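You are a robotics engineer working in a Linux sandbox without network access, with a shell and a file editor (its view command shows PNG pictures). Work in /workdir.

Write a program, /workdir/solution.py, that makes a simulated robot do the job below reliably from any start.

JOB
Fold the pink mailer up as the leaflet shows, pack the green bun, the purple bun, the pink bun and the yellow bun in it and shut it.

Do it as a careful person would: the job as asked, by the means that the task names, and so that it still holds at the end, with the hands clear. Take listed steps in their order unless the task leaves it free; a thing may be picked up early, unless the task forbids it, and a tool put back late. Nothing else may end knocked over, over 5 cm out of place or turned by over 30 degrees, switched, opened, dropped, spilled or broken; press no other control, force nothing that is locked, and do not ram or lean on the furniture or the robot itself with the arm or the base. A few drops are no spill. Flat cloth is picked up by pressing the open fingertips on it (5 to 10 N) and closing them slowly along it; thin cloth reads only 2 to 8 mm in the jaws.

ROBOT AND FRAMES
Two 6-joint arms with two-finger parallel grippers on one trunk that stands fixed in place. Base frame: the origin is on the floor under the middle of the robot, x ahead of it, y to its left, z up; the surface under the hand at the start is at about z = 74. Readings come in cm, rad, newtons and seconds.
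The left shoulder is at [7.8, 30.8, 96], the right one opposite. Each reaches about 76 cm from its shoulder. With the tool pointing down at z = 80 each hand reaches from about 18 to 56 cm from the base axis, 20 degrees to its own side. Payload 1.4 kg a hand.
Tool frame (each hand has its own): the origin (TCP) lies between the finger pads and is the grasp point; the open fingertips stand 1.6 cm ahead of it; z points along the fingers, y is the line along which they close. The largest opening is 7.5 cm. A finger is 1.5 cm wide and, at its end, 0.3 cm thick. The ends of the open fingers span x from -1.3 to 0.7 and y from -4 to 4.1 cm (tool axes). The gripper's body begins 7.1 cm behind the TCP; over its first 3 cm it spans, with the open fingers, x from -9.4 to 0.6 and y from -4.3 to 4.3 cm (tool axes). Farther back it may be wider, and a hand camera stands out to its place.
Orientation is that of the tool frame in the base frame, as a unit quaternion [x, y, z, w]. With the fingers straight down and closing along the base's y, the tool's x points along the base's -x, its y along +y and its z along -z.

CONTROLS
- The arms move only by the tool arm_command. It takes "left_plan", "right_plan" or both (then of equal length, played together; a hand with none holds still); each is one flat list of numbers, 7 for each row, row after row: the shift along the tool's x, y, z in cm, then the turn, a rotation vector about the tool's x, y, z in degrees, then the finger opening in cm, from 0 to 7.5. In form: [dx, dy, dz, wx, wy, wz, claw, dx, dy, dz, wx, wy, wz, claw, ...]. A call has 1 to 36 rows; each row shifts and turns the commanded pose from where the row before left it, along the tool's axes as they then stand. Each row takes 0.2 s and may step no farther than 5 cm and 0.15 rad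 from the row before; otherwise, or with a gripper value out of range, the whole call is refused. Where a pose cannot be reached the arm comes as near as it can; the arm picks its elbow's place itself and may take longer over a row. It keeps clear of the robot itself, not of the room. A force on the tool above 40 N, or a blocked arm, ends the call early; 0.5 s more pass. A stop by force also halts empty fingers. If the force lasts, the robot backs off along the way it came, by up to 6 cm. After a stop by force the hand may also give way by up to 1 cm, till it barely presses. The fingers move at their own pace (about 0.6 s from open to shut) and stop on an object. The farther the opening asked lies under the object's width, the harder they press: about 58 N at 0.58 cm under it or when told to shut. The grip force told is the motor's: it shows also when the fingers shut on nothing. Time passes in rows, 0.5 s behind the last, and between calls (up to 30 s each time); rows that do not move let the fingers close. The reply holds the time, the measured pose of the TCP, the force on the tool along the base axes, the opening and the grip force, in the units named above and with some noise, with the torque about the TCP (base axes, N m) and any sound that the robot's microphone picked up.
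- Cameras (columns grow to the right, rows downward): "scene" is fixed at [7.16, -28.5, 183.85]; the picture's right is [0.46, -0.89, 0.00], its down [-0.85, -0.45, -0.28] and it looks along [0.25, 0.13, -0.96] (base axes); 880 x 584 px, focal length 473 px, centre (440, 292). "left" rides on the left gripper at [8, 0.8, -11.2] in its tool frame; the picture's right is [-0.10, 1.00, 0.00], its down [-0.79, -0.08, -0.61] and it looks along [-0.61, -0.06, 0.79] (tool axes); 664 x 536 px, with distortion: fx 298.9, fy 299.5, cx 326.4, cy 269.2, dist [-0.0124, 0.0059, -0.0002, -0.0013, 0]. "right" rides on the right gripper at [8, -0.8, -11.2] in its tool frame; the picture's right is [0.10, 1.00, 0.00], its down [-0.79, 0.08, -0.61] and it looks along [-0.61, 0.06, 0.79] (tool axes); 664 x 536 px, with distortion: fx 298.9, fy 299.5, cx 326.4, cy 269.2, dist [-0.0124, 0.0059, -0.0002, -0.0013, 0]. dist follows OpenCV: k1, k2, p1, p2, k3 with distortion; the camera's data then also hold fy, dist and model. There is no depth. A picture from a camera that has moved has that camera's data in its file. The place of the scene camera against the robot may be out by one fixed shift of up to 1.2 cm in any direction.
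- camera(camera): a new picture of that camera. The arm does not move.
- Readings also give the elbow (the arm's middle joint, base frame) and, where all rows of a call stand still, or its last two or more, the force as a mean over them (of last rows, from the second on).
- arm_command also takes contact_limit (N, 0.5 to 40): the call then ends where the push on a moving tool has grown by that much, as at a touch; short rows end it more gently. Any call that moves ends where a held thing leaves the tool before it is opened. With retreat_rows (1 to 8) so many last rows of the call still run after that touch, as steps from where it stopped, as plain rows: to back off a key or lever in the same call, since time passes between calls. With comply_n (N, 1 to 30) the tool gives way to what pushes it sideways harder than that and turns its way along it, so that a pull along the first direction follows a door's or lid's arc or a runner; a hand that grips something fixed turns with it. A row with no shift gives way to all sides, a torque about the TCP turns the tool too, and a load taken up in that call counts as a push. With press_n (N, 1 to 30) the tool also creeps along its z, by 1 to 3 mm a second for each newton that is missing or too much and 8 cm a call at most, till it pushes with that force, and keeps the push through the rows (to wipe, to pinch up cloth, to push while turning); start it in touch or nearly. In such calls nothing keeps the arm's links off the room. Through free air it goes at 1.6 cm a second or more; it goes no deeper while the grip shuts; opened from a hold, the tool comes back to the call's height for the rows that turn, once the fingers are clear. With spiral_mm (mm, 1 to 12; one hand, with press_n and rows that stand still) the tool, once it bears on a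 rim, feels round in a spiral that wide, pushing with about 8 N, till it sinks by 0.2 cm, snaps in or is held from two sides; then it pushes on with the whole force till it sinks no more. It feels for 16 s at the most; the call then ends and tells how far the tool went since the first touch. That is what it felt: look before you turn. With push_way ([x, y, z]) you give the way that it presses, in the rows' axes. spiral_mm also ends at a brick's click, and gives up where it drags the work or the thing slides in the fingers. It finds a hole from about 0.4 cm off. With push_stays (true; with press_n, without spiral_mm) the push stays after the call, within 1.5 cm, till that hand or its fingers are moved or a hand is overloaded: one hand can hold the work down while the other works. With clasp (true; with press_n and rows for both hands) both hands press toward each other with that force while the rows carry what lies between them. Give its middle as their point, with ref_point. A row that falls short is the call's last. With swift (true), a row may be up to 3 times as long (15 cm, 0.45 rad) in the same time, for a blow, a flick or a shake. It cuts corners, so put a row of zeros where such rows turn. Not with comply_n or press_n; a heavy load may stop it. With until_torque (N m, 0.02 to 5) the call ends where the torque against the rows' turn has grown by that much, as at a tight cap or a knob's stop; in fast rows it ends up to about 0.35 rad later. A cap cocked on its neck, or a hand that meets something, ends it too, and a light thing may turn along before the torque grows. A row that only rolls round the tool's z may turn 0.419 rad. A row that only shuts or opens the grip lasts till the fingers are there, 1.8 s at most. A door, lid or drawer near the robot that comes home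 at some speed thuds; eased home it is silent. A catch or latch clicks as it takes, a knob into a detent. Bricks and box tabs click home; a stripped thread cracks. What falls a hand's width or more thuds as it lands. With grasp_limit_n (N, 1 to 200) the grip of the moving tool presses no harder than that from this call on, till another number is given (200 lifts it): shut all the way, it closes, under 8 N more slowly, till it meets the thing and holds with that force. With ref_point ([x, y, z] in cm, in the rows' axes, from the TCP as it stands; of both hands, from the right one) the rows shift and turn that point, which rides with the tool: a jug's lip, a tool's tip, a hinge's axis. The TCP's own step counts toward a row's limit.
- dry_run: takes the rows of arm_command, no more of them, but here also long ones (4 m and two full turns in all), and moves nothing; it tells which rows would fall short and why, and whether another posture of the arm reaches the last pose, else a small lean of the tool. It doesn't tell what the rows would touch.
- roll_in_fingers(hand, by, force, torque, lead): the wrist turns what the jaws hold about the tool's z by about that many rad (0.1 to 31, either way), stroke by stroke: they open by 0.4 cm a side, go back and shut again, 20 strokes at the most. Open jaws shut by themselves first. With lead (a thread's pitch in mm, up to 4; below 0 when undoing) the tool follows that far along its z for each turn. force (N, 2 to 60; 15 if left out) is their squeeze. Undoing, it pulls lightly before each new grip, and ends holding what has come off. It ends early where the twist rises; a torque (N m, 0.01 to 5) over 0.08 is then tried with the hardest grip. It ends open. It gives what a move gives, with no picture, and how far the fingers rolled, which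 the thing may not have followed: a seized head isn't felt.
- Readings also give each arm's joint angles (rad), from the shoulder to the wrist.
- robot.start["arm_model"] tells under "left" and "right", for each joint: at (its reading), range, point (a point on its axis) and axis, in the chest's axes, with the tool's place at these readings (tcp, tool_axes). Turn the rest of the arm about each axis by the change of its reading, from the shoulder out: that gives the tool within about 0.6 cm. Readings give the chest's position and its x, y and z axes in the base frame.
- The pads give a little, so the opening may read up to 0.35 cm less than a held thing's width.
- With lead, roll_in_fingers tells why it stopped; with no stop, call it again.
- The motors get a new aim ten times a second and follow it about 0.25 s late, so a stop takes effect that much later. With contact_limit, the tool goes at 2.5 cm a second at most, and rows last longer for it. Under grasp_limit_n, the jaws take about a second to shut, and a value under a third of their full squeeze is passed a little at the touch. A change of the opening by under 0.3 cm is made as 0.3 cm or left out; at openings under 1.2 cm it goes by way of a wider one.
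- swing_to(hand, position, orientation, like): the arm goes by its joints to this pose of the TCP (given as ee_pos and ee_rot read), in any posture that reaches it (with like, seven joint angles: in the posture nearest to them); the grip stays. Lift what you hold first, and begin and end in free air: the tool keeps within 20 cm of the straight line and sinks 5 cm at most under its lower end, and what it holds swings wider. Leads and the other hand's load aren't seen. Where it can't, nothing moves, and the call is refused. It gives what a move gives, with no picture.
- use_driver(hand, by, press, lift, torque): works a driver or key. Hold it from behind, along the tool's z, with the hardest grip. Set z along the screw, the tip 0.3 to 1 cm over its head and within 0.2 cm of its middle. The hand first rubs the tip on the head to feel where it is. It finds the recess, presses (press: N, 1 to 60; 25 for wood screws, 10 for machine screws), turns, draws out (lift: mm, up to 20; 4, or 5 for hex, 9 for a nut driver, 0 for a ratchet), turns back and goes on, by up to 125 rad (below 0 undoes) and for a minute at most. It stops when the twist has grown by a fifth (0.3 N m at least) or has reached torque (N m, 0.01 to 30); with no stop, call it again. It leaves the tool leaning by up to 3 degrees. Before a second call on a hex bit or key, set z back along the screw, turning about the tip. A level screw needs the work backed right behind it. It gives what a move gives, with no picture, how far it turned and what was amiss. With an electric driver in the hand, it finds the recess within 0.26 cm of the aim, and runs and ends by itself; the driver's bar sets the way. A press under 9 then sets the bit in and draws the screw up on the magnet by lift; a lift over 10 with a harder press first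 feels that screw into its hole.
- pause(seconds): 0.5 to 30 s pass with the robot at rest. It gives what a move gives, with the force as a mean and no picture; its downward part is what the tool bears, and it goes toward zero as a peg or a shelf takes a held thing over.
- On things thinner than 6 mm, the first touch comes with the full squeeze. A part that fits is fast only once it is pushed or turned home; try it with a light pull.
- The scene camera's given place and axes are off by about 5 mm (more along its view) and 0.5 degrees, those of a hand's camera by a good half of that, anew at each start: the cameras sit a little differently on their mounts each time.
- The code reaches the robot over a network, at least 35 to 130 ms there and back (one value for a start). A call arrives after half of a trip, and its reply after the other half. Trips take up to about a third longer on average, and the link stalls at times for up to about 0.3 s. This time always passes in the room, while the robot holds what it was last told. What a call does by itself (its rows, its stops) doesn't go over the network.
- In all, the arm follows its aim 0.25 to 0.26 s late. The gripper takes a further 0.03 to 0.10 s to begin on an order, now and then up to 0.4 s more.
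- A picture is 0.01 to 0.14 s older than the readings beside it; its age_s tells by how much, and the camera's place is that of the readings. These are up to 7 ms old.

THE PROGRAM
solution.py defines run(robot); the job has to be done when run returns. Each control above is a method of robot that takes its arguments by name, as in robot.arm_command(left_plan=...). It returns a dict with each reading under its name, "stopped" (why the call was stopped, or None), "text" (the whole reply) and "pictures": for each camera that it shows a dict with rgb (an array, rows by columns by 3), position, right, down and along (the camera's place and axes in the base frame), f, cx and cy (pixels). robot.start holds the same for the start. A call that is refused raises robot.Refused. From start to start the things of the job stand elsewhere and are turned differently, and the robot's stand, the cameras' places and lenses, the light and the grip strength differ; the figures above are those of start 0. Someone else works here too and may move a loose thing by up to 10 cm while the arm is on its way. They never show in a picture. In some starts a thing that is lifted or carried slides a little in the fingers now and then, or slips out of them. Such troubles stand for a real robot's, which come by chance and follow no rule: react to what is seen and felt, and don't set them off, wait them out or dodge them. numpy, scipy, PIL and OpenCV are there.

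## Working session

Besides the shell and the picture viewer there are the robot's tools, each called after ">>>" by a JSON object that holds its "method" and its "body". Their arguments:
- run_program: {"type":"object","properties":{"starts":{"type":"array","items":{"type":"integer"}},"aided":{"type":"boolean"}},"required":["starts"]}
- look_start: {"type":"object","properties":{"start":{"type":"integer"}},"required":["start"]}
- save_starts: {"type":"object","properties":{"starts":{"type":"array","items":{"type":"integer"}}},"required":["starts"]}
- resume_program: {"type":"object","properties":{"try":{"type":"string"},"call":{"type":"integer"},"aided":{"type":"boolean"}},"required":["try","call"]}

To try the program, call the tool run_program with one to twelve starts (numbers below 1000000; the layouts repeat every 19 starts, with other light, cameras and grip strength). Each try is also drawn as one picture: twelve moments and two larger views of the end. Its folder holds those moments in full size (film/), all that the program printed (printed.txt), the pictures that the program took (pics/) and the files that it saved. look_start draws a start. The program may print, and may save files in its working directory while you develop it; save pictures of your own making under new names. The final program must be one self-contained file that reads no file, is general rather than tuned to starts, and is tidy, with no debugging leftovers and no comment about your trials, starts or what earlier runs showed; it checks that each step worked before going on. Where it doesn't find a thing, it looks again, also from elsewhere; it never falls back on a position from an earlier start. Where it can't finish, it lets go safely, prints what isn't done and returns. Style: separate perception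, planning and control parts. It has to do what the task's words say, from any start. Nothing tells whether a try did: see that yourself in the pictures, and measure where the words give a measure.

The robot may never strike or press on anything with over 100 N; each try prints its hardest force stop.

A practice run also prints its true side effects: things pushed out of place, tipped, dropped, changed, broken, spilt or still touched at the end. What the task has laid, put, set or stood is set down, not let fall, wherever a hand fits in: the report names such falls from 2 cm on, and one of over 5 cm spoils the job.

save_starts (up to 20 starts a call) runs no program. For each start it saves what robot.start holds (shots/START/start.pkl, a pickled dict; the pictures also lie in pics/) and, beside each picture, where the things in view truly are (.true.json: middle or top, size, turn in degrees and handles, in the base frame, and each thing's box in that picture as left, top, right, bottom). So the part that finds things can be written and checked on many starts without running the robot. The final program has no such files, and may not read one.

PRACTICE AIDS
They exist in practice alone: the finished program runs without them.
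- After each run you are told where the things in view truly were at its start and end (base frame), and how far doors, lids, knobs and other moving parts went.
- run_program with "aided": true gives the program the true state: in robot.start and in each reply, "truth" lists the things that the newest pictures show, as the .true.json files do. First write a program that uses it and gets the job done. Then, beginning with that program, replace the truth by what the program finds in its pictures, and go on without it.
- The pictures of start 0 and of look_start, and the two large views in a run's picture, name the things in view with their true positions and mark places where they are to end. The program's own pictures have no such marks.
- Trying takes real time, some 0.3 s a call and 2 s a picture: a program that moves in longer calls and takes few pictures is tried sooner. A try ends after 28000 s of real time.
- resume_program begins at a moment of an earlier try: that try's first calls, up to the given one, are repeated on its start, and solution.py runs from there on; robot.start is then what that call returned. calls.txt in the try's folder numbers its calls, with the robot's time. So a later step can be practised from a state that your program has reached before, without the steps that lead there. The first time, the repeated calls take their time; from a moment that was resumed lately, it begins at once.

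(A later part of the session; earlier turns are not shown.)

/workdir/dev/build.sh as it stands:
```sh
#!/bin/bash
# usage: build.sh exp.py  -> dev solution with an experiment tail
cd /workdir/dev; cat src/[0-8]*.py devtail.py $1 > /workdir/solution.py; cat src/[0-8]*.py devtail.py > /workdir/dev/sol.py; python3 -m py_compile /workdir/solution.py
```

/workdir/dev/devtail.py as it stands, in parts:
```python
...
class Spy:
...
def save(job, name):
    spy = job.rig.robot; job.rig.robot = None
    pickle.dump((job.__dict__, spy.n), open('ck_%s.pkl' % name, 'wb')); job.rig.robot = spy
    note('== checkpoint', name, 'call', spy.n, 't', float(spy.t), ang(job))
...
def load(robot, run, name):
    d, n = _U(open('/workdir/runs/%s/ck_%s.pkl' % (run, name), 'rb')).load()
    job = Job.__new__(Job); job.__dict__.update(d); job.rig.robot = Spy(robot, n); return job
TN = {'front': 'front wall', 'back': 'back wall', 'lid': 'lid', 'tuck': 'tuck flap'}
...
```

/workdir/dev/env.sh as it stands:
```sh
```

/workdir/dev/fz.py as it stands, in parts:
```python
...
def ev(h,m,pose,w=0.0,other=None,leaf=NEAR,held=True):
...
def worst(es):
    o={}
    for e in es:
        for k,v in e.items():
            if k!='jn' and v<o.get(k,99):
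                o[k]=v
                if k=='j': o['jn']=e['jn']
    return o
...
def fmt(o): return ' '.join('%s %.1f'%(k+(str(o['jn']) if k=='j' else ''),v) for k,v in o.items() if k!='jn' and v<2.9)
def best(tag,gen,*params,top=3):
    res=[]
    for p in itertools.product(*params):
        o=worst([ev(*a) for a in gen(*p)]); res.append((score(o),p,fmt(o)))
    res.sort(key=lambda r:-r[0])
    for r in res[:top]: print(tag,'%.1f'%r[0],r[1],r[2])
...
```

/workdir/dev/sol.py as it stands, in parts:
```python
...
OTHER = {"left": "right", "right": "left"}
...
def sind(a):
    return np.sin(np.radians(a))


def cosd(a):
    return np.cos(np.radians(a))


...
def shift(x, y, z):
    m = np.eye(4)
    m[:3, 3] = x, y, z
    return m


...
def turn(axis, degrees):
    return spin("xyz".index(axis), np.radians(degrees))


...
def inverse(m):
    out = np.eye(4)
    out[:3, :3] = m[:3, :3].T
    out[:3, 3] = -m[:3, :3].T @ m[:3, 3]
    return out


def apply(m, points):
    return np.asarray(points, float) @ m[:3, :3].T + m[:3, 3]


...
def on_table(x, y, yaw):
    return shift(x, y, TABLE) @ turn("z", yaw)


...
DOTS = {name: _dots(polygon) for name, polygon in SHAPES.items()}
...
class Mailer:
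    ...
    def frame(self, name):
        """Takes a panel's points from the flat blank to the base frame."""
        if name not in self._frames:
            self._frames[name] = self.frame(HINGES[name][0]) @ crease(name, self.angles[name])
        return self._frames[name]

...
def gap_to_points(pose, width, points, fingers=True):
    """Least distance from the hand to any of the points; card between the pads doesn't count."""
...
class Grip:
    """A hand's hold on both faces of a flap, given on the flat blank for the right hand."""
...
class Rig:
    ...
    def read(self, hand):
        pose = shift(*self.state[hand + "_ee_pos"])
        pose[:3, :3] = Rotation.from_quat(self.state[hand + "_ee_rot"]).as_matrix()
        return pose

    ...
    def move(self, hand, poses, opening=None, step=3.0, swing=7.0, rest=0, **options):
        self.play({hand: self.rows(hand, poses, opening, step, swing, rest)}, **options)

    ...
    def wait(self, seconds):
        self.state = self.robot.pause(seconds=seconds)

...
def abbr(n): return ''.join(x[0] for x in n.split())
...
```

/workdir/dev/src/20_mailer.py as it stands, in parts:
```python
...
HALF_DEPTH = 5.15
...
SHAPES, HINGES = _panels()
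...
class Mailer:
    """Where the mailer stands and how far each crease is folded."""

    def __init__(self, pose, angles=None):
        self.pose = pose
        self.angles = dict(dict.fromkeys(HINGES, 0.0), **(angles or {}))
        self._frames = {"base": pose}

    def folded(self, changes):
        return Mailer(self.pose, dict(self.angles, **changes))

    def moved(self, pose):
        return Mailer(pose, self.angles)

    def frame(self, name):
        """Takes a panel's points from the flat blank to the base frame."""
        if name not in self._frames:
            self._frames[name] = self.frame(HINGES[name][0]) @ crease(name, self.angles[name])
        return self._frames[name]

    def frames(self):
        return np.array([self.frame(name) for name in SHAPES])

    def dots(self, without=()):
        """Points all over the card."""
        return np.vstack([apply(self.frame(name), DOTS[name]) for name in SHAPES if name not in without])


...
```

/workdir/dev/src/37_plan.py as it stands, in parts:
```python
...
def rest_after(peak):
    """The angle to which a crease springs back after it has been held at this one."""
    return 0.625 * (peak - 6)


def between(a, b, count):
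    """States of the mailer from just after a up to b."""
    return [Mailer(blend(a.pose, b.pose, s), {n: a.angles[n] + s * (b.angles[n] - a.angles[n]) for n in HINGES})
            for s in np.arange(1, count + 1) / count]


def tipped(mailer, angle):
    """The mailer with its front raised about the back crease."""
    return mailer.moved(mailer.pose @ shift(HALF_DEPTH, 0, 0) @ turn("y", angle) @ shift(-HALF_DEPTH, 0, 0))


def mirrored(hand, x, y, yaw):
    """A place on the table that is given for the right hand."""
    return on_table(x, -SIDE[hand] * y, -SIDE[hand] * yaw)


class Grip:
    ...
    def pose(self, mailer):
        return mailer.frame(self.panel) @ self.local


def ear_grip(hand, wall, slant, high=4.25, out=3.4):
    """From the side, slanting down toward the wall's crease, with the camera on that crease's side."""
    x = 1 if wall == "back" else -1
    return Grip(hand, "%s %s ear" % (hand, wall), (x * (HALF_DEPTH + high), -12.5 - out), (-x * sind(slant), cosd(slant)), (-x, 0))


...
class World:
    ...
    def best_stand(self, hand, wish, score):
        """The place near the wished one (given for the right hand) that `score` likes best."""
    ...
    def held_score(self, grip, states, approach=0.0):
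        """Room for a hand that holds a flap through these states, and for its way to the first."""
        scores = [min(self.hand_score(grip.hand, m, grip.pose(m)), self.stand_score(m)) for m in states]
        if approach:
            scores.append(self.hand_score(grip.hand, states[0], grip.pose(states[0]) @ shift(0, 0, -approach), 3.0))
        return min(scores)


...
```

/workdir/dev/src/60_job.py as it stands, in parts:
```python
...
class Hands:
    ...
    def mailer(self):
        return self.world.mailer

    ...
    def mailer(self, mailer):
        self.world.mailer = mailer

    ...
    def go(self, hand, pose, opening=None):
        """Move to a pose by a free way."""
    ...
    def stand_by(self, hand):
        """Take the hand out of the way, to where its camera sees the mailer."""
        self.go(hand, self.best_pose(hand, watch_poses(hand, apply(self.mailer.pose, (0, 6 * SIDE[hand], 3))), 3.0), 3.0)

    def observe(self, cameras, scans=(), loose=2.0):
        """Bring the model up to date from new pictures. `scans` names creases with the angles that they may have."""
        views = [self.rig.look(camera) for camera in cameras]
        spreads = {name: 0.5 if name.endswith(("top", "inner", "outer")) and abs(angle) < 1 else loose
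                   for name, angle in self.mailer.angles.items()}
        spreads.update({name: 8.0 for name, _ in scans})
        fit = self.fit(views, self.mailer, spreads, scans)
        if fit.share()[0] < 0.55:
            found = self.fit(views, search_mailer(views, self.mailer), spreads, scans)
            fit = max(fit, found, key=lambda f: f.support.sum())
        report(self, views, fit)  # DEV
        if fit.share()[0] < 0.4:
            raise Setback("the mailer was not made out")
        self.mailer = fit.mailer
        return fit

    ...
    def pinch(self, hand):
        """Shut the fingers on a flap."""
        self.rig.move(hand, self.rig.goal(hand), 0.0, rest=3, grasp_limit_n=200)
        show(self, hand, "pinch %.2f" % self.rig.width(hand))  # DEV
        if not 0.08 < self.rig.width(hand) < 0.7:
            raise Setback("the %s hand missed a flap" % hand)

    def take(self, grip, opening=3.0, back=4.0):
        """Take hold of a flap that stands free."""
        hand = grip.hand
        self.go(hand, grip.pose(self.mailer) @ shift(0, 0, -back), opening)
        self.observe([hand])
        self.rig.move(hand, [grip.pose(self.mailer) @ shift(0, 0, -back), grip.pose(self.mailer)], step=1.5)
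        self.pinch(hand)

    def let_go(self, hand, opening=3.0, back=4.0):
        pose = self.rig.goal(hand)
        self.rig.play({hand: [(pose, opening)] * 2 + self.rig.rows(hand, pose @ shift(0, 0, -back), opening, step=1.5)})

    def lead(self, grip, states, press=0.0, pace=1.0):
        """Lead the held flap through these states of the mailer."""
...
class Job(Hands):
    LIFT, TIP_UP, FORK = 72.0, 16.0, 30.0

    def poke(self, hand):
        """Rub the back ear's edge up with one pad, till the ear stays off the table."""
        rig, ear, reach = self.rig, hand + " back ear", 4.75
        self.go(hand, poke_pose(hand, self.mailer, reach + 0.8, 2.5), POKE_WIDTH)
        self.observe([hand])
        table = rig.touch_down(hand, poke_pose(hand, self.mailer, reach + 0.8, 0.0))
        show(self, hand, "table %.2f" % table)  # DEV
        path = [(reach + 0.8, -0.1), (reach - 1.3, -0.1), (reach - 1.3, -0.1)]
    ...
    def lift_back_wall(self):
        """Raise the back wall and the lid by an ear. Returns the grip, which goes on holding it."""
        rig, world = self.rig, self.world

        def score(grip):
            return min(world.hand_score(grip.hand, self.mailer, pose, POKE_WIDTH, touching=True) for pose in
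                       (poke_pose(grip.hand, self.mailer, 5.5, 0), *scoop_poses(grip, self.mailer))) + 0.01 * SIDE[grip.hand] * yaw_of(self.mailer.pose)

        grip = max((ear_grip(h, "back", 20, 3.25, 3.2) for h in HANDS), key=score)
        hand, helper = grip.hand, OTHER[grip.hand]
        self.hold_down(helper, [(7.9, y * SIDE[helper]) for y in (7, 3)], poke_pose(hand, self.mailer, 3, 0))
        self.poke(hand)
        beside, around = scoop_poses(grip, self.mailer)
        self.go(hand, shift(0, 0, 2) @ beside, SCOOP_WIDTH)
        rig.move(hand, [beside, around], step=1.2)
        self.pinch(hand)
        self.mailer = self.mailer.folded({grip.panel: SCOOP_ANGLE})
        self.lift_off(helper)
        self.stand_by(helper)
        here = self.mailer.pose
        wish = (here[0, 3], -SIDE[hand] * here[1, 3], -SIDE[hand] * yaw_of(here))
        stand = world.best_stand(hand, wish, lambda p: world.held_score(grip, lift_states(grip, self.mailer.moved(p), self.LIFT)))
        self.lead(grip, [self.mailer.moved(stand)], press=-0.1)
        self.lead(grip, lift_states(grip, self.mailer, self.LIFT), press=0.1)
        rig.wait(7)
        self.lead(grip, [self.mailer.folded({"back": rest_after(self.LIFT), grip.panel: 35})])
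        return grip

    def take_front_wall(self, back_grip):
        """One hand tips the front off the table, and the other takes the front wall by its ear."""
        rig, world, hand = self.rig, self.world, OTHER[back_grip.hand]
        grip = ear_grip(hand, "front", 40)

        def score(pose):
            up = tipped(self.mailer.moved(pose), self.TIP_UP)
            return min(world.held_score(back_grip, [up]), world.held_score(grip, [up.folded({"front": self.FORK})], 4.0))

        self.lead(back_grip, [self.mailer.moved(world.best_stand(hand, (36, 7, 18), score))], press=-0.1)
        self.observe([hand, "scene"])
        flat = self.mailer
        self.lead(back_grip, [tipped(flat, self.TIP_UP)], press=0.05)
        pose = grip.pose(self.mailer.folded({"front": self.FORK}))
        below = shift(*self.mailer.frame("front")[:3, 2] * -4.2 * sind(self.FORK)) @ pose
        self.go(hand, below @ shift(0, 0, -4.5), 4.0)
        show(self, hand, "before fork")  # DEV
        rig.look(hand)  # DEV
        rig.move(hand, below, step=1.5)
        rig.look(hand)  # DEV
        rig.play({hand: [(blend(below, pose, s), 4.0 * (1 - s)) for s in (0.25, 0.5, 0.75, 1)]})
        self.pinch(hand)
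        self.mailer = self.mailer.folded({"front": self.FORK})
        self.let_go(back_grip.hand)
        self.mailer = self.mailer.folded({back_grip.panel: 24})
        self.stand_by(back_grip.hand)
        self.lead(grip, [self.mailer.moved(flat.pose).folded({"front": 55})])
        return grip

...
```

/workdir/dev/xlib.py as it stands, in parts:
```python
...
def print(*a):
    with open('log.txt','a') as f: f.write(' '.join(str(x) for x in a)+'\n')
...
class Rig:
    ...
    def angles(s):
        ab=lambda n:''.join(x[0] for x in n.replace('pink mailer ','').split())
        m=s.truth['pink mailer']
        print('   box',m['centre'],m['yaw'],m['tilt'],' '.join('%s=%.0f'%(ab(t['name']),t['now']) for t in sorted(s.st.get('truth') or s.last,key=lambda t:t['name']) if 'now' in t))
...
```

```bash
cd /workdir/dev; . env.sh; python3 - <<'E'
import re
p='src/20_mailer.py'; s=open(p).read()
s=s.replace('''    """Where the mailer stands and how far each crease is folded."""

    def __init__(self, pose, angles=None):
        self.pose = pose
        self.angles = dict(dict.fromkeys(HINGES, 0.0), **(angles or {}))
        self._frames = {"base": pose}
''','''    """Where the mailer stands and how far each crease is folded. The base's angle is its tilt about the back crease."""

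    def __init__(self, pose, angles=None):
        self.pose = pose
        self.angles = dict(dict.fromkeys(SHAPES, 0.0), **(angles or {}))
        self._frames = {"base": pose @ shift(HALF_DEPTH, 0, 0) @ turn("y", self.angles["base"]) @ shift(-HALF_DEPTH, 0, 0)}
''')
open(p,'w').write(s)
p='src/37_plan.py'; s=open(p).read()
s=s.replace("for n in HINGES})","for n in SHAPES})")
a=s.index('def tipped('); b=s.index('def mirrored(')
s=s[:a]+s[b:]
s=s.replace('def ear_grip(hand, wall, slant, high=4.25, out=3.4):','def ear_grip(hand, wall, slant=38, high=4.25, out=3.5):')
open(p,'w').write(s)
p='src/60_job.py'; s=open(p).read()
s=s.replace('''        spreads.update({name: 8.0 for name, _ in scans})
''','''        spreads["base"] = 4.0 if self.mailer.angles["base"] > 3 else 0.1
        spreads.update({name: 8.0 for name, _ in scans})
''')
a=s.index('    def take(self'); b=s.index('    def let_go(')
s=s[:a]+'''    def take(self, grip, opening=3.0, back=4.0, bend=(), scans=(), cameras=()):
        """Take hold of a flap that stands free. Shutting the fingers changes the creases by `bend`."""
        def held():
            return self.mailer.folded({name: self.mailer.angles[name] + by for name, by in bend})

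        hand = grip.hand
        self.go(hand, grip.pose(held()) @ shift(0, 0, -back), opening)
        self.observe([hand, *cameras], scans)
        self.rig.move(hand, [grip.pose(held()) @ shift(0, 0, -back), grip.pose(held())], step=1.5)
        self.pinch(hand)
        self.mailer = held()

'''+s[b:]
a=s.index('    def take_front_wall(');
s=s[:a]+'''    def carry(self, grip, wish, score):
        """Slide the mailer, with its creases at rest, to the best place near the wished one."""
        stand = self.world.best_stand(grip.hand, wish, lambda pose: score(self.mailer.moved(pose)))
        self.lead(grip, [self.mailer.moved(stand)], press=-0.1)

    def crease(self, grip, name, peak, seconds):
        """Hold a crease bent well past its goal, and ease it back to where it rests."""
        self.lead(grip, [self.mailer.folded({name: peak + 4})], press=0.15)
        self.rig.wait(seconds)
        self.lead(grip, [self.mailer.folded({name: rest_after(peak) - (4 if seconds < 5 else 0)})])

    def crease_wall(self, grip, wall, wish, peak, seconds):
        self.carry(grip, wish, lambda m: self.world.held_score(grip, [m] + between(m, m.folded({wall: peak + 4}), 3)))
        self.crease(grip, wall, peak, seconds)

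    def change_hands(self, first):
        """Pass the back wall to the other hand, whose ear is still flat, and give its crease a first set."""
        world, second = self.world, ear_grip(OTHER[first.hand], "back")

        def score(m):
            raised = m.folded({"back": 58})
            return min(world.held_score(first, [m, raised]),
                       world.held_score(second, [raised] + between(raised, m.folded({"back": 120}), 3), 4.0))

        self.carry(first, (35, -6, 8), score)
        self.lead(first, [self.mailer.folded({"back": 60})], press=0.1)
        self.take(second, scans=[("back", np.arange(45, 66, 3.0))])
        self.let_go(first.hand)
        self.mailer = self.mailer.folded({first.panel: 24})
        self.stand_by(first.hand)
        self.crease(second, "back", 116, 7)
        return second

    def take_front_wall(self, back_grip):
        """One hand tips the front off the table, and the other takes the front wall by its ear."""
        world, grip = self.world, ear_grip(OTHER[back_grip.hand], "front", 40)

        def tipped(m):
            return m.folded({"base": 24, "back": m.angles["back"] - 6})

        def score(m):
            held = tipped(m).folded({"base": 20, "front": 14})
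            return min(world.held_score(back_grip, [m, tipped(m)]),
                       world.held_score(grip, [held, m.folded({"front": 55}), m.folded({"front": 106})], 4.0))

        self.carry(back_grip, (36, -8, -22), score)
        rest = self.mailer.angles["back"]
        self.lead(back_grip, [tipped(self.mailer)], press=0.05)
        self.take(grip, bend=[("base", -4), ("front", 14)], scans=[("base", np.arange(14, 30, 2.0))], cameras=["scene"])
        self.let_go(back_grip.hand)
        self.stand_by(back_grip.hand)
        self.lead(grip, [self.mailer.folded({"base": 0, "front": 55, "back": rest - 3})])
        return grip

    def raise_walls(self):
        back = self.change_hands(self.lift_back_wall())
        save(self, "back1")  # DEV
        front = self.take_front_wall(back)
        save(self, "front1")  # DEV
        self.crease(front, "front", 102, 0.5)
        self.crease_wall(front, "front", (37, 8, 0), 138, 9)
        self.let_go(front.hand)
        save(self, "front2")  # DEV
        self.stand_by(front.hand)
        self.take(back, scans=[("back", np.arange(50, 80, 3.0)), ("front", np.arange(60, 96, 3.0))], cameras=[front.hand])
        self.crease_wall(back, "back", (36, 2, 5), 138, 9)
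        save(self, "walls")  # DEV
        return back
'''
s=s.replace("    LIFT, TIP_UP, FORK = 72.0, 16.0, 30.0\n","    LIFT = 72.0\n")
s=s.replace("rig.wait(7)","rig.wait(5)")
open(p,'w').write(s)
p='devtail.py'; s=open(p).read()
s=s.replace("job = Job.__new__(Job); job.__dict__.update(d); job.rig.robot = Spy(robot, n); return job","job = Job.__new__(Job); job.__dict__.update(d); job.rig.robot = Spy(robot, n); job.mailer = Mailer(job.mailer.pose, job.mailer.angles); return job")
open(p,'w').write(s)
E
cat > x1.py <<'E'
@guarded
def run(robot):
    job=load(robot,'029_start10','lift')
    job.lift_back_wall=lambda: ear_grip('right','back',20,3.25,3.2)
    f=job.lift_back_wall; del job.lift_back_wall; Job.lift_back_wall=lambda s: f()
    b=job.raise_walls()
    job.let_go(b.hand); job.observe(['left','right','scene'],[('back',np.arange(60,100,3.))]); save(job,'wdone')
E
./build.sh x1.py
```

```text
(no output)
```

>>> {"method": "resume_program", "body": {"try": "029_start10", "call": 41, "aided": true}}

```text
start 10: the program ran to its end; ended at 143 s after 30 calls; force stops 0; side effects: none; picture: runs/030_start10/film.png
truly, at the start (base frame, cm): pink mailer middle [41.0, 1.7, 74.1], turned -106.0 degrees; green bun middle [75.7, 27.8, 76.0], turned 62.0 degrees; pink mailer inside top [41.4, 1.6, 74.3], turned -106.0 degrees; purple bun middle [49.6, 37.4, 76.0], turned -148.0 degrees; pink bun middle [64.3, -37.5, 76.0], turned -14.0 degrees; yellow bun middle [57.8, -24.8, 76.0], turned -115.0 degrees; pink mailer right front ear middle [29.1, -10.2, 74.1], turned to -0.0 degrees (shut 90.0, open 0.0); pink mailer right outer wall middle [36.6, -13.7, 74.1], turned to -0.0 degrees (shut 90.0, open 0.0); pink mailer right wall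 top middle [35.6, -17.0, 74.1], turned to -0.0 degrees (shut 90.0, open 0.0); pink mailer right inner wall middle [34.7, -20.3, 74.1], turned to -0.0 degrees (shut 90.0, open 0.0); pink mailer front wall middle [33.1, 4.0, 74.1], turned to 0.0 degrees (shut 90.0, open 0.0); pink mailer left front ear middle [37.3, 18.1, 74.1], turned to -0.0 degrees (shut 90.0, open 0.0); pink mailer right back ear middle [44.8, -14.7, 74.1], turned to 0.0 degrees (shut 90.0, open 0.0); pink mailer left outer wall middle [45.5, 17.1, 74.1], turned to -0.0 degrees (shut 90.0, open 0.0); pink mailer back wall middle [49.0, -0.6, 74.1], turned to -0.0 degrees (shut 90.0, open 0.0); pink mailer left wall top middle [46.4, 20.4, 74.1], turned to -0.0 degrees (shut 90.0, open 0.0)
truly, at the end (base frame, cm): pink mailer middle [37.7, 8.1, 74.1], turned -88.0 degrees; green bun middle [75.7, 27.8, 76.0], turned 62.0 degrees; pink mailer inside top [38.1, 8.1, 74.3], turned -88.0 degrees; purple bun middle [49.6, 37.4, 76.0], turned -148.0 degrees; pink bun middle [64.3, -37.5, 76.0], turned -14.0 degrees; yellow bun middle [57.8, -24.8, 76.0], turned -115.0 degrees; pink mailer left front ear middle [31.5, 22.6, 77.1], turned to -1.1 degrees (shut 90.0, open 0.0); pink mailer right front ear middle [32.7, -6.9, 77.1], turned to -1.2 degrees (shut 90.0, open 0.0); pink mailer left lid wing middle [48.5, 22.5, 83.6], turned to -1.3 degrees (shut 90.0, open 0.0); pink mailer left wall top middle [36.9, 27.6, 74.2], turned to 0.4 degrees (shut 90.0, open 0.0); pink mailer left outer wall middle [37.1, 24.1, 74.2], turned to 0.0 degrees (shut 90.0, open 0.0); pink mailer right inner wall middle [38.7, -14.8, 74.4], turned to 1.0 degrees (shut 90.0, open 0.0); pink mailer left inner wall middle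 [36.8, 30.9, 74.2], turned to 0.2 degrees (shut 90.0, open 0.0); pink mailer right wall top middle [38.5, -11.4, 74.3], turned to 1.3 degrees (shut 90.0, open 0.0); pink mailer right outer wall middle [38.4, -7.9, 74.2], turned to 0.8 degrees (shut 90.0, open 0.0); pink mailer front wall middle [32.2, 7.9, 77.3], turned to 82.0 degrees (shut 90.0, open 0.0)
truly, parts that move: pink mailer right front ear turns from 90 (shut) to 0 (open) degrees: -0 at the start, -4.1 to 1.2 on the way, -1.2 at the end; pink mailer right outer wall turns from 90 (shut) to 0 (open) degrees: -0 at the start, -0 to 3 on the way, 0.8 at the end; pink mailer right wall top turns from 90 (shut) to 0 (open) degrees: -0 at the start, -0 to 1.6 on the way, 1.3 at the end; pink mailer right inner wall turns from 90 (shut) to 0 (open) degrees: -0 at the start, -0 to 1.1 on the way, 1 at the end; pink mailer front wall turns from 90 (shut) to 0 (open) degrees: 0 at the start, 0 to 138.7 on the way, 82 at the end; pink mailer left front ear turns from 90 (shut) to 0 (open) degrees: -0 at the start, -5.8 to 1.8 on the way, -1.1 at the end; pink mailer right back ear turns from 90 (shut) to 0 (open) degrees: 0 at the start, 0 to 47.2 on the way, 20.4 at the end; pink mailer left outer wall turns from 90 (shut) to 0 (open) degrees: -0 at the start, -0 to 1.2 on the way, 0 at the end
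```

```bash
cd /workdir; d=$(ls -d runs/* | tail -1); grep -v '^cal' $d/log.txt
```

```text
stand (35, -6, 8) [35. -6.  8.] 1.13
t64 #42 led w 0.20 r p 6.3 -15.0 4.0 e -0.06 0.12 0.24 r 0.0 0.3 -0.2 F -1 0 2 | (36.4 -5.7 8) bw=40.5 fw=0.9 rbe=34.6 rfe=1.0
t66 #43 led w 0.20 r p 5.0 -14.8 3.9 e -0.22 0.32 0.15 r 1.6 1.1 -0.3 F 0 -3 5 | (36.8 -5.2 5) bw=58.2 fw=0.9 rbe=32.1 rfe=1.0
t70 #45 see l 35.52 -4.74 5.3 moved [ 0.69  1.18 -2.7 ] share 0.70/136 b=59 rbe=34 | (36.8 -5.2 5) rbe=31.9
t74 #47 pinch 0.20 l p 7.2 16.1 3.8 e -0.15 0.06 0.01 r 0.0 0.5 0.5 F 0 3 1 | (36.8 -5.2 5) llw=-1.6 rbe=31.9
best pose right 0 1.50
t81 #50 led w 0.20 l p 2.6 15.2 4.1 e -0.40 -0.79 0.45 r -2.8 1.6 -1.3 F -1 3 4 | (36.0 -6.3 3 tilt3) bw=115.7 fw=0.9 lbe=0.8 lfe=1.8 llw=-0.9 low=1.1
t91 #52 led w 0.20 l p 6.7 16.0 4.2 e 0.00 0.00 0.12 r 0.2 0.1 0.4 F -1 -0 1 | (36.7 -5.5 4) bw=68.7 fw=0.9 lfe=1.3 llw=-1.7
== checkpoint back1 call 52 t 91.50 (36.7 -5.5 4) bw=68.7 fw=0.9 lfe=1.3 llw=-1.7
stand (36, -8, -22) [ 36. -10. -28.] 0.44
t95 #53 led w 0.20 l p 6.5 16.0 4.2 e -0.18 0.02 -0.03 r -0.2 0.7 0.3 F 0 -1 0 | (37.3 9.0 28) bw=68.0 fw=0.9 lfe=1.2 llw=-2.4
t96 #54 led w 0.20 l p 8.5 16.0 2.9 e -0.05 0.00 0.17 r 0.2 0.5 0.4 F -2 0 1 | (37.7 9.3 27 tilt20) bw=58.7 fw=0.9 lfe=1.2 llw=-2.4
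t102 #57 see rs 35.89 9.28 27.2 moved [-0.44 -0.58 -0.82] share 0.74/270 b=20 b=59 lw=-3 rbe=22 | (37.7 9.3 27 tilt20) bw=58.7 lfe=1.2 llw=-2.4 rfe=0.9 riw=1.1 rwt=1.0
t106 #59 pinch 0.20 r p -8.1 -16.0 5.7 e 0.22 0.02 0.42 r -0.2 -1.7 0.6 F -1 0 2 | (37.7 9.3 27 tilt20) lfe=1.2 llw=-2.3 rbe=20.4 rfe=1.2 riw=1.1 rwt=1.0
  !! call 60 ['left hand out of reach, approached as far as the arm can: row 4 (row 4: joint 4 at its end (1 is at the shoulder); short by 0.6 cm and 0.0 rad)']
best pose left 1 1.49
t113 #62 led w 0.20 r p -6.6 -15.7 4.9 e 0.96 0.28 1.21 r 0.4 -5.6 2.1 F -1 -2 4 | (37.8 9.8 29 tilt10) bw=56.9 fw=39.0 lfe=1.2 llw=-1.3 rbe=20.4 riw=1.0 row=2.0 rwt=1.0
== checkpoint front1 call 62 t 113.00 (37.8 9.8 29 tilt10) bw=56.9 fw=39.0 lfe=1.2 llw=-1.3 rbe=20.4 riw=1.0 row=2.0 rwt=1.0
t115 #63 led w 0.20 r p -3.1 -15.7 4.2 e 0.81 0.25 0.17 r 1.4 -3.3 0.2 F -1 0 2 | (37.7 9.8 29 tilt2) bw=56.9 fw=101.9 lfe=1.2 llw=-1.3 rbe=20.4 rfe=-1.3 riw=1.0 row=1.7 rwt=1.0
t119 #65 led w 0.20 r p -7.6 -15.9 3.7 e -0.10 0.05 -0.03 r 0.3 -0.3 0.6 F 1 0 0 | (36.9 9.2 28) bw=57.2 fw=55.6 lfe=1.2 llw=-1.3 rbe=20.4 riw=1.0 rwt=0.9
stand (37, 8, 0) [37.  8.  0.] 0.76
t121 #66 led w 0.20 r p -7.6 -15.8 3.9 e -0.08 0.17 0.04 r 0.2 -0.0 0.7 F -0 0 1 | (38.1 8.2 1 tilt1) bw=57.0 fw=54.8 lfe=1.2 rbe=20.4 riw=1.0 rwt=0.9
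t125 #67 led w 0.20 r p -1.6 -15.6 3.4 e 0.15 0.38 0.82 r 1.5 -0.1 -0.9 F -1 -1 8 | (38.7 8.3 0 tilt4) bw=57.2 fw=138.0 lfe=-2.4 rbe=20.4 rfe=-2.1 riw=1.0 row=1.4 rwt=1.6
t138 #69 led w 0.20 r p -5.8 -15.9 4.4 e -0.19 0.10 0.06 r 0.6 0.1 0.5 F 1 1 -1 | (37.7 8.1 2) bw=57.2 fw=82.5 lfe=-1.1 llw=-1.3 rbe=20.4 rfe=-1.2 riw=1.0 row=0.8 rwt=1.3
== checkpoint front2 call 70 t 140.30 (37.7 8.1 2) bw=57.2 fw=82.0 lfe=-1.1 llw=-1.3 rbe=20.4 rfe=-1.2 riw=1.0 row=0.8 rwt=1.3
best pose right 0 1.50
no way left -20.19 {'table': np.float64(4.086186445971222), 'stand': np.float64(15.20413431595664), 'hand': np.float64(1.212331218419238), 'arm': 7.2592966893945, 'other arm': 33.461242187119424} {'table': np.float64(17.57598992687906), 'stand': np.float64(12.473807330398301), 'hand': 3.0, 'arm': 27.063592093959446, 'other arm': 21.427567141642207}
Traceback (most recent call last):
  File "solution.py", line 1533, in run
    try: f(robot)
         ~^^^^^^^
  File "solution.py", line 1563, in run
    b=job.raise_walls()
  File "solution.py", line 1480, in raise_walls
    self.take(back, scans=[("back", np.arange(50, 80, 3.0)), ("front", np.arange(60, 96, 3.0))], cameras=[front.hand])
    ~~~~~~~~~^^^^^^^^^^^^^^^^^^^^^^^^^^^^^^^^^^^^^^^^^^^^^^^^^^^^^^^^^^^^^^^^^^^^^^^^^^^^^^^^^^^^^^^^^^^^^^^^^^^^^^^^^
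  File "solution.py", line 1344, in take
    self.go(hand, grip.pose(held()) @ shift(0, 0, -back), opening)
    ~~~~~~~^^^^^^^^^^^^^^^^^^^^^^^^^^^^^^^^^^^^^^^^^^^^^^^^^^^^^^^
  File "solution.py", line 1278, in go
    raise Setback("no free way for the %s hand" % hand)
solmod.Setback: no free way for the left hand
```

```bash
cd /workdir/dev; . env.sh; cat > /tmp/f1.py <<'E'
from fz import *
def top_grip(hand,wall,psi,high,out):
    x=1 if wall=='back' else -1
    return Grip(hand,'%s %s ear'%(hand,wall),(x*(HALF_DEPTH+high),-12.5-out),(-x*sind(psi),cosd(psi)),(x*cosd(psi),sind(psi)))
W={'front':82,'back':80}
def geo(wall,psi,high,out,extra={}):
    g=top_grip('right',wall,psi,high,out); r=[]
    for a in (0,30,60,80,100,120,142):
        m=Mailer(on_table(36,0,0),dict(W,**extra,**{g.panel:a})); p=g.pose(m)
        gs={n:gap_to_points(p,0,(lambda d:d[apply(inverse(p),d)[:,2]<1.7])(apply(m.frame(n),DOTS[n]))) for n in SHAPES if n!=g.panel}
        n=min(gs,key=gs.get); r.append('%s %.1f'%(abbr(n),gs[n]))
    print(wall,psi,high,out,' | '.join(r))
for psi in (60,66,72,78):
    for high,out in ((4.6,3.0),(5.2,2.6),(4.8,3.6)): geo('back',psi,high,out)
for psi in (90,100,110,120):
    for high,out in ((4.6,2.6),(5.2,2.4)): geo('front',psi,high,out,{'right back ear':82,'left back ear':82})
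E
time python3 /tmp/f1.py
```

```text
back 60 4.6 3.0 rw 1.1 | t 1.4 | rfe 0.8 | rfe -0.2 | f -0.3 | t -0.4 | t -0.9
back 60 5.2 2.6 rw 0.9 | rw 0.9 | t 0.7 | f 0.2 | t -0.3 | t -0.7 | t -0.9
back 60 4.8 3.6 rw 1.5 | rw 2.0 | rfe 1.1 | f -0.0 | f -0.2 | f -0.2 | t -0.4
back 66 4.6 3.0 t -0.0 | t -0.1 | t -0.5 | t -0.8 | t -0.8 | t -0.8 | t -0.5
back 66 5.2 2.6 t -0.3 | t -0.4 | t -0.9 | t -0.8 | t -0.8 | t -0.4 | t -0.2
back 66 4.8 3.6 t 0.6 | t 0.4 | t -0.0 | t -0.3 | t -0.7 | t -0.9 | t -0.9
back 72 4.6 3.0 t -1.1 | t -0.9 | t -0.5 | t -0.3 | t 0.0 | t -0.1 | t -0.4
back 72 5.2 2.6 t -1.1 | t -1.1 | t -0.4 | t 0.0 | t 0.0 | t -0.1 | l -0.4
back 72 4.8 3.6 t -0.7 | t -0.9 | t -0.9 | t -0.7 | t -0.3 | t -0.1 | t -0.2
back 78 4.6 3.0 t -0.9 | t -0.5 | t -0.1 | t 0.0 | t 0.0 | t -0.1 | l -0.5
back 78 5.2 2.6 t -0.7 | rw -0.6 | t -0.1 | t 0.0 | t 0.0 | t -0.1 | l -0.5
back 78 4.8 3.6 t -0.8 | t -0.7 | t -0.2 | t 0.0 | t 0.0 | t -0.1 | l -0.2
front 90 4.6 2.6 b 3.0 | f 2.9 | rw 0.5 | rw 0.3 | rw 0.3 | f 0.8 | f 0.2
front 90 5.2 2.4 b 3.0 | f 2.7 | rw 0.5 | rw 0.4 | rw 0.4 | l 0.5 | f 0.3
front 100 4.6 2.6 b 3.0 | f 2.5 | rw 1.0 | l 0.8 | l 0.7 | f 0.7 | f 0.2
front 100 5.2 2.4 b 3.0 | f 2.4 | rw 1.0 | l 0.8 | rw 0.7 | f 0.6 | f 0.1
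front 110 4.6 2.6 b 3.0 | f 2.1 | f 1.7 | f 1.4 | f 0.8 | f 0.4 | f -0.1
front 110 5.2 2.4 b 3.0 | f 2.1 | f 1.7 | f 1.4 | f 0.9 | f 0.4 | f -0.0
front 120 4.6 2.6 f 2.3 | f 1.6 | f 1.2 | f 0.9 | f 0.5 | f -0.0 | f -0.3
front 120 5.2 2.4 f 2.8 | f 1.7 | f 1.4 | f 1.1 | f 0.6 | f 0.2 | f -0.1
real	0m0.690s
user	0m0.724s
sys	0m0.096s
```

```bash
cd /workdir/dev; . env.sh; cat > /tmp/f1.py <<'E'
from fz import *
def top_grip(hand,wall,psi,high,out):
    x=1 if wall=='back' else -1
    return Grip(hand,'%s %s ear'%(hand,wall),(x*(HALF_DEPTH+high),-12.5-out),(-x*sind(psi),cosd(psi)),(x*cosd(psi),sind(psi)))
def geo(wall,psi,high,out,W,extra={}):
    g=top_grip('right',wall,psi,high,out); r=[]
    for a in (0,30,60,75,90,105,120,142):
        m=Mailer(on_table(36,0,0),dict(W,**extra,**{g.panel:a})); p=g.pose(m)
        gs={n:gap_to_points(p,0,(lambda d:d[apply(inverse(p),d)[:,2]<1.7])(apply(m.frame(n),DOTS[n]))) for n in SHAPES if n!=g.panel}
        n=min(gs,key=gs.get); r.append('%s %.1f'%(abbr(n),gs[n]))
    print(wall,W['back'],psi,high,out,' | '.join(r))
for b in (80,72,66):
  for psi in (48,52,56):
    for high,out in ((4.5,3.6),): geo('back',psi,high,out,{'front':80,'back':b})
def kin(x,y,yaw,wall,psi,high,out,b,e0):
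    g=top_grip('right',wall,psi,high,out); r=[]
    for a in (e0,50,80,110,142):
        m=Mailer(on_table(x,y,yaw),{'front':80,'back':b,g.panel:a}); r.append(('right',m,g.pose(m)))
    return r
best('back',kin,(30,33,36,39),(-12,-6,0,6,12),(-45,-30,-15,0,15,30),('back',),(52,),(4.5,),(3.6,),(72,),(0,),top=12)
best('front',kin,(30,33,36,39),(-12,-6,0,6,12),(-45,-30,-15,0,15,30),('front',),(100,),(4.6,),(2.8,),(82,),(0,),top=12)
E
time python3 /tmp/f1.py
```

```text
back 80 48 4.5 3.6 ri 1.3 | ri 1.6 | rfe -0.3 | rfe -1.1 | rfe -1.0 | f -1.1 | f -0.9 | f -0.3
back 80 52 4.5 3.6 ri 1.8 | ri 2.3 | rfe -0.1 | rfe -0.6 | f -0.8 | f -1.1 | f -0.9 | f 0.3
back 80 56 4.5 3.6 rw 2.1 | rw 2.5 | rfe 0.3 | rfe -0.2 | f -0.3 | f -0.8 | f -0.9 | t -0.1
back 72 48 4.5 3.6 ri 1.3 | ri 2.0 | rfe 0.5 | rfe -0.1 | f -0.3 | f -0.6 | f -0.5 | f 0.6
back 72 52 4.5 3.6 ri 1.9 | ri 2.6 | rfe 1.1 | rfe 0.3 | f 0.0 | f -0.1 | f -0.1 | t 0.6
back 72 56 4.5 3.6 rw 2.1 | rw 2.5 | rfe 1.6 | rfe 0.9 | f 0.7 | f 0.4 | f 0.3 | t -0.1
back 66 48 4.5 3.6 ri 1.4 | ri 2.2 | rfe 1.3 | rfe 0.8 | f 0.5 | f 0.2 | f 0.2 | f 0.7
back 66 52 4.5 3.6 ri 1.9 | rw 2.7 | rfe 1.9 | f 1.4 | f 1.2 | f 0.8 | f 0.5 | t 0.6
back 66 56 4.5 3.6 rw 2.1 | rw 2.5 | rw 2.5 | f 2.0 | f 1.9 | t 1.2 | t 0.6 | t -0.1
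back -1.6 (36, -6, -45, 'back', 52, 4.5, 3.6, 72, 0) table 1.3 stand -1.6 hand -0.1 j6 -1.6 cardleaf -0.4
back -2.7 (39, 6, -30, 'back', 52, 4.5, 3.6, 72, 0) table 1.3 hand -0.1 j6 -2.7 cardleaf 1.0
back -2.7 (36, 6, -30, 'back', 52, 4.5, 3.6, 72, 0) table 1.3 stand 1.9 hand -0.1 j6 -2.7
back -2.8 (33, 0, -30, 'back', 52, 4.5, 3.6, 72, 0) table 1.3 stand -0.8 hand -0.1 j6 -2.8
back -2.9 (33, 6, -30, 'back', 52, 4.5, 3.6, 72, 0) table 1.3 stand -0.8 hand -0.1 j6 -2.9
back -3.0 (39, -6, -45, 'back', 52, 4.5, 3.6, 72, 0) table 1.3 stand 0.9 hand -0.1 j6 -2.2 cardleaf -3.0
back -3.1 (30, 12, -15, 'back', 52, 4.5, 3.6, 72, 0) table 1.3 stand 0.1 hand -0.1 j6 -3.1
back -3.2 (30, 6, -30, 'back', 52, 4.5, 3.6, 72, 0) table 1.3 stand -3.2 hand -0.1 j6 -3.2 cardplate 0.3
back -3.2 (30, 0, -30, 'back', 52, 4.5, 3.6, 72, 0) table 1.3 stand -3.2 hand -0.1 j6 -2.1 cardplate 0.3
back -3.4 (36, 0, -30, 'back', 52, 4.5, 3.6, 72, 0) table 1.3 stand 1.9 hand -0.1 j6 -3.4
back -3.7 (36, -12, -45, 'back', 52, 4.5, 3.6, 72, 0) table 1.3 stand -1.6 hand -0.1 j6 -3.7 cardleaf -0.4
back -3.7 (39, 0, -45, 'back', 52, 4.5, 3.6, 72, 0) table 1.3 stand 0.9 hand -0.1 j6 -3.7 cardleaf -3.0
front 0.7 (36, -6, 15, 'front', 100, 4.6, 2.8, 82, 0) hand 0.2 arm 2.6
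front 0.7 (36, 0, 30, 'front', 100, 4.6, 2.8, 82, 0) hand 0.2 arm 2.6
front 0.7 (36, 6, 15, 'front', 100, 4.6, 2.8, 82, 0) hand 0.2 arm 2.7 j6 0.9
front 0.7 (39, -6, 30, 'front', 100, 4.6, 2.8, 82, 0) hand 0.2 cardleaf 1.0
front 0.7 (36, -12, 15, 'front', 100, 4.6, 2.8, 82, 0) hand 0.2 arm 2.6
front 0.7 (33, 0, 15, 'front', 100, 4.6, 2.8, 82, 0) stand 2.3 hand 0.2 arm 2.6 j6 1.6
front 0.7 (33, -6, 30, 'front', 100, 4.6, 2.8, 82, 0) hand 0.2 arm 2.8
front 0.7 (33, 12, 30, 'front', 100, 4.6, 2.8, 82, 0) hand 0.2 arm 2.7 j6 1.8
front 0.7 (36, 0, 15, 'front', 100, 4.6, 2.8, 82, 0) hand 0.2 arm 2.6 j6 1.9
front 0.7 (39, -12, 0, 'front', 100, 4.6, 2.8, 82, 0) hand 0.2 arm 2.7 j6 2.5
front 0.7 (39, 0, 30, 'front', 100, 4.6, 2.8, 82, 0) hand 0.2 arm 2.6 cardleaf 1.0
front 0.7 (39, 6, 30, 'front', 100, 4.6, 2.8, 82, 0) hand 0.2 arm 2.6 cardleaf 1.0
real	0m1.729s
user	0m1.847s
sys	0m0.107s
```

```bash
cd /workdir/dev; . env.sh; cat > /tmp/f1.py <<'E'
from fz import *
def geo(psi,high,out,W):
    g=ear_grip('right','back',psi,high,out); r=[]
    for a,w in ((20,2),(35,2),(50,2),(35,0),(50,0),(70,0),(90,0),(110,0),(125,0),(142,0)):
        m=Mailer(on_table(36,0,0),dict(W,**{g.panel:a})); p=g.pose(m)
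        gs={n:gap_to_points(p,w,(lambda d:d[apply(inverse(p),d)[:,2]<1.7])(apply(m.frame(n),DOTS[n]))) for n in SHAPES if n!=g.panel}
        n=min(gs,key=gs.get); r.append('%d:%s %.1f'%(a,abbr(n),gs[n]))
    print(W['back'],psi,high,out,' | '.join(r))
for b in (82,72):
  for psi in (30,35,40,45,50):
    for high,out in ((4.25,4.0),): geo(psi,high,out,{'front':80,'back':b})
def kin(x,y,yaw,psi,high,out,b,e0):
    g=ear_grip('right','back',psi,high,out); r=[]
    for a in (e0,80,110,142):
        m=Mailer(on_table(x,y,yaw),{'front':80,'back':b,g.panel:a}); r.append(('right',m,g.pose(m)))
    return r
res=[]
for p in itertools.product((30,33,36,39,42),(-12,-6,0,6,12),(-45,-30,-15,0,15,30),(42,),(4.25,),(4.0,),(78,),(30,)):
    o=worst([ev(*a) for a in kin(*p)]); o.pop('hand',0); res.append((score(o),p,fmt(o)))
for r in sorted(res,key=lambda r:-r[0])[:14]: print(r)
E
time python3 /tmp/f1.py
```

```text
82 30 4.25 4.0 20:rw -0.4 | 35:rw -0.3 | 50:rw 0.2 | 35:rw -0.1 | 50:rw 0.5 | 70:rw 1.6 | 90:rw 2.5 | 110:t 1.1 | 125:l 0.4 | 142:f -0.9
82 35 4.25 4.0 20:rw -0.4 | 35:rw -1.0 | 50:rw -0.3 | 35:rw -0.6 | 50:rw -0.0 | 70:rw 0.8 | 90:t 1.4 | 110:t 0.5 | 125:l 0.3 | 142:f -0.9
82 40 4.25 4.0 20:rw -0.4 | 35:rw -1.0 | 50:rw -0.8 | 35:rw -0.7 | 50:rw -0.3 | 70:rw 0.2 | 90:l 0.5 | 110:l 0.4 | 125:l -0.1 | 142:t -0.6
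82 45 4.25 4.0 20:rw -0.4 | 35:rw -1.0 | 50:rw -1.0 | 35:rw -0.9 | 50:rw -0.5 | 70:rw -0.1 | 90:rw 0.2 | 110:l -0.2 | 125:l -0.6 | 142:l -1.0
82 50 4.25 4.0 20:rw -0.4 | 35:rw -1.1 | 50:rw -1.0 | 35:rw -0.9 | 50:rw -0.8 | 70:rw -0.6 | 90:l -0.2 | 110:l -0.5 | 125:l -0.8 | 142:l -1.2
72 30 4.25 4.0 20:rw -0.4 | 35:rw -0.3 | 50:rw 0.2 | 35:rw -0.1 | 50:rw 0.5 | 70:rw 1.6 | 90:rw 2.5 | 110:t 1.1 | 125:f 0.3 | 142:f -0.5
72 35 4.25 4.0 20:rw -0.4 | 35:rw -1.0 | 50:rw -0.3 | 35:rw -0.6 | 50:rw -0.0 | 70:rw 0.8 | 90:t 1.4 | 110:t 0.5 | 125:l 0.3 | 142:l -0.4
72 40 4.25 4.0 20:rw -0.4 | 35:rw -1.0 | 50:rw -0.8 | 35:rw -0.7 | 50:rw -0.3 | 70:rw 0.2 | 90:l 0.5 | 110:l 0.4 | 125:l -0.1 | 142:t -0.6
72 45 4.25 4.0 20:rw -0.4 | 35:rw -1.0 | 50:rw -1.0 | 35:rw -0.9 | 50:rw -0.5 | 70:rw -0.1 | 90:rw 0.2 | 110:l -0.2 | 125:l -0.6 | 142:l -1.0
72 50 4.25 4.0 20:rw -0.4 | 35:rw -1.1 | 50:rw -1.0 | 35:rw -0.9 | 50:rw -0.8 | 70:rw -0.6 | 90:l -0.2 | 110:l -0.5 | 125:l -0.8 | 142:l -1.2
(np.float64(-0.05510219380109377), (39, 6, -15, 42, 4.25, 4.0, 78, 30), 'arm 0.1 j4 -0.1')
(np.float64(-0.10809938078210346), (36, 6, -15, 42, 4.25, 4.0, 78, 30), 'stand 1.8 arm 0.4 j6 -0.1')
(np.float64(-0.164858100595401), (39, -6, -30, 42, 4.25, 4.0, 78, 30), 'stand 2.2 arm 0.4 j6 -0.2 cardleaf 1.0')
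(-0.2572818415673863, (36, 0, -15, 42, 4.25, 4.0, 78, 30), 'stand 1.8 arm -0.3 j6 0.5')
(-0.43564511105553994, (39, -12, -30, 42, 4.25, 4.0, 78, 30), 'stand 2.2 arm -0.4 j6 0.7 cardleaf 1.0')
(np.float64(-0.4774824409064551), (30, 12, 0, 42, 4.25, 4.0, 78, 30), 'stand -0.5 arm -0.2 j4 0.3')
(-0.49783029116964705, (33, 12, 0, 42, 4.25, 4.0, 78, 30), 'stand 2.5 arm -0.5 j4 -0.1')
(-0.5214187050442312, (39, 0, -15, 42, 4.25, 4.0, 78, 30), 'arm -0.5 j6 0.8')
(-0.6337538993999656, (30, 6, 0, 42, 4.25, 4.0, 78, 30), 'stand -0.5 arm -0.6 j6 0.9')
(-0.7799701696983741, (42, 0, -15, 42, 4.25, 4.0, 78, 30), 'arm -0.8 j6 1.1')
(np.float64(-0.8150425658682878), (36, -6, -30, 42, 4.25, 4.0, 78, 30), 'stand -0.8 arm 0.7 j6 -0.4')
(np.float64(-0.8150425658682985), (36, -12, -30, 42, 4.25, 4.0, 78, 30), 'stand -0.8 arm -0.2 j6 0.4')
(np.float64(-0.8385273577911301), (42, 6, -15, 42, 4.25, 4.0, 78, 30), 'arm -0.2 j4 -0.8')
(np.float64(-0.8426044368018335), (39, 0, -30, 42, 4.25, 4.0, 78, 30), 'stand 2.2 arm 1.1 j6 -0.8 cardleaf 1.0')
real	0m1.214s
user	0m1.258s
sys	0m0.105s
```

```bash
cd /workdir/dev; ls -lt *.py /tmp/*.py | head -40; for f in $(ls -t /tmp/*.py | sed -n 2,12p); do if grep -q "back ear" $f; then echo "== $f"; grep -n "back ear" $f | cut -c1-260; fi; done
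```

```text
-rw-r--r-- 1 agent agent  1128 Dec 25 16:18 /tmp/f1.py
-rw-r--r-- 1 agent agent 75398 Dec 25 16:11 sol.py
-rw-r--r-- 1 agent agent   354 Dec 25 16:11 x1.py
-rw-r--r-- 1 agent agent  5017 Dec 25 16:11 devtail.py
-rw-r--r-- 1 agent agent  1305 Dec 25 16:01 vis.py
-rw-r--r-- 1 agent agent   570 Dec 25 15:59 /tmp/t6.py
-rw-r--r-- 1 agent agent   911 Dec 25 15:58 /tmp/t5.py
-rw-r--r-- 1 agent agent  1066 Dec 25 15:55 /tmp/t4.py
-rw-r--r-- 1 agent agent  2036 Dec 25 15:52 fz.py
-rw-r--r-- 1 agent agent   857 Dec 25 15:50 /tmp/t3.py
-rw-r--r-- 1 agent agent   524 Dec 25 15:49 /tmp/t2.py
-rw-r--r-- 1 agent agent  1001 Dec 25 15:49 /tmp/t1.py
-rw-r--r-- 1 agent agent  1882 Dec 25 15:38 ex4.py
-rw-r--r-- 1 agent agent   820 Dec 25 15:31 e10.py
-rw-r--r-- 1 agent agent  1284 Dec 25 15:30 ex3.py
-rw-r--r-- 1 agent agent  1564 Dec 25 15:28 ex2.py
-rw-r--r-- 1 agent agent  1899 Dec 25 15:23 ex1.py
-rw-r--r-- 1 agent agent  1128 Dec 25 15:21 /tmp/lay.py
-rw-r--r-- 1 agent agent  1545 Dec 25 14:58 e9.py
-rw-r--r-- 1 agent agent   942 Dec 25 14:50 /tmp/ph.py
-rw-r--r-- 1 agent agent  1412 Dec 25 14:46 e8.py
-rw-r--r-- 1 agent agent  1325 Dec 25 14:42 e7.py
-rw-r--r-- 1 agent agent   964 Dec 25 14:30 e6.py
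-rw-r--r-- 1 agent agent   411 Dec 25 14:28 e5.py
-rw-r--r-- 1 agent agent  1359 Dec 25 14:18 e4.py
-rw-r--r-- 1 agent agent  1288 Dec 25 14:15 e3.py
-rw-r--r-- 1 agent agent  1598 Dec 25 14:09 e2.py
-rw-r--r-- 1 agent agent   472 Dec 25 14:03 e1.py
-rw-r--r-- 1 agent agent   619 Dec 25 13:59 cal4.py
-rw-r--r-- 1 agent agent  2371 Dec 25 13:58 cal3.py
-rw-r--r-- 1 agent agent  4713 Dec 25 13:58 flat.py
-rw-r--r-- 1 agent agent  1658 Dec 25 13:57 cal2.py
-rw-r--r-- 1 agent agent  1030 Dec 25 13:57 cal1.py
-rw-r--r-- 1 agent agent  1453 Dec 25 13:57 kin.py
-rw-r--r-- 1 agent agent  4863 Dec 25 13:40 xlib.py
-rw-r--r-- 1 agent agent   816 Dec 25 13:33 mont.py
-rw-r--r-- 1 agent agent  1004 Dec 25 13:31 util.py
== /tmp/t5.py
14:        m=Mailer(on_table(x,y,yaw),{'back':th,'left back ear':48-th/5}); g=ear_grasp(m,'left','back',psi,8.4); yield 'left',m,g,0,None,np.zeros((1,3))
== /tmp/t1.py
9:    an,sc=scan_crease([v],f.mailer,'right back ear',np.arange(0,140,4.)); t3=time.time()
10:    f=Fit([v],f.mailer.folded({'right back ear':an}),{'right back ear':5},reaches=(0.3,0.15,0.1))
11:    print(path,pose3(job.box),'|',pose3(m2.pose),'|',pose3(f.mailer.pose),f.place_doubt,'ear',a,an,round(sc,1),round(f.mailer.angles['right back ear'],1),f.doubt,f.share(),f.camera_errors,np.diff([t0,t1,t2,t3]))
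```

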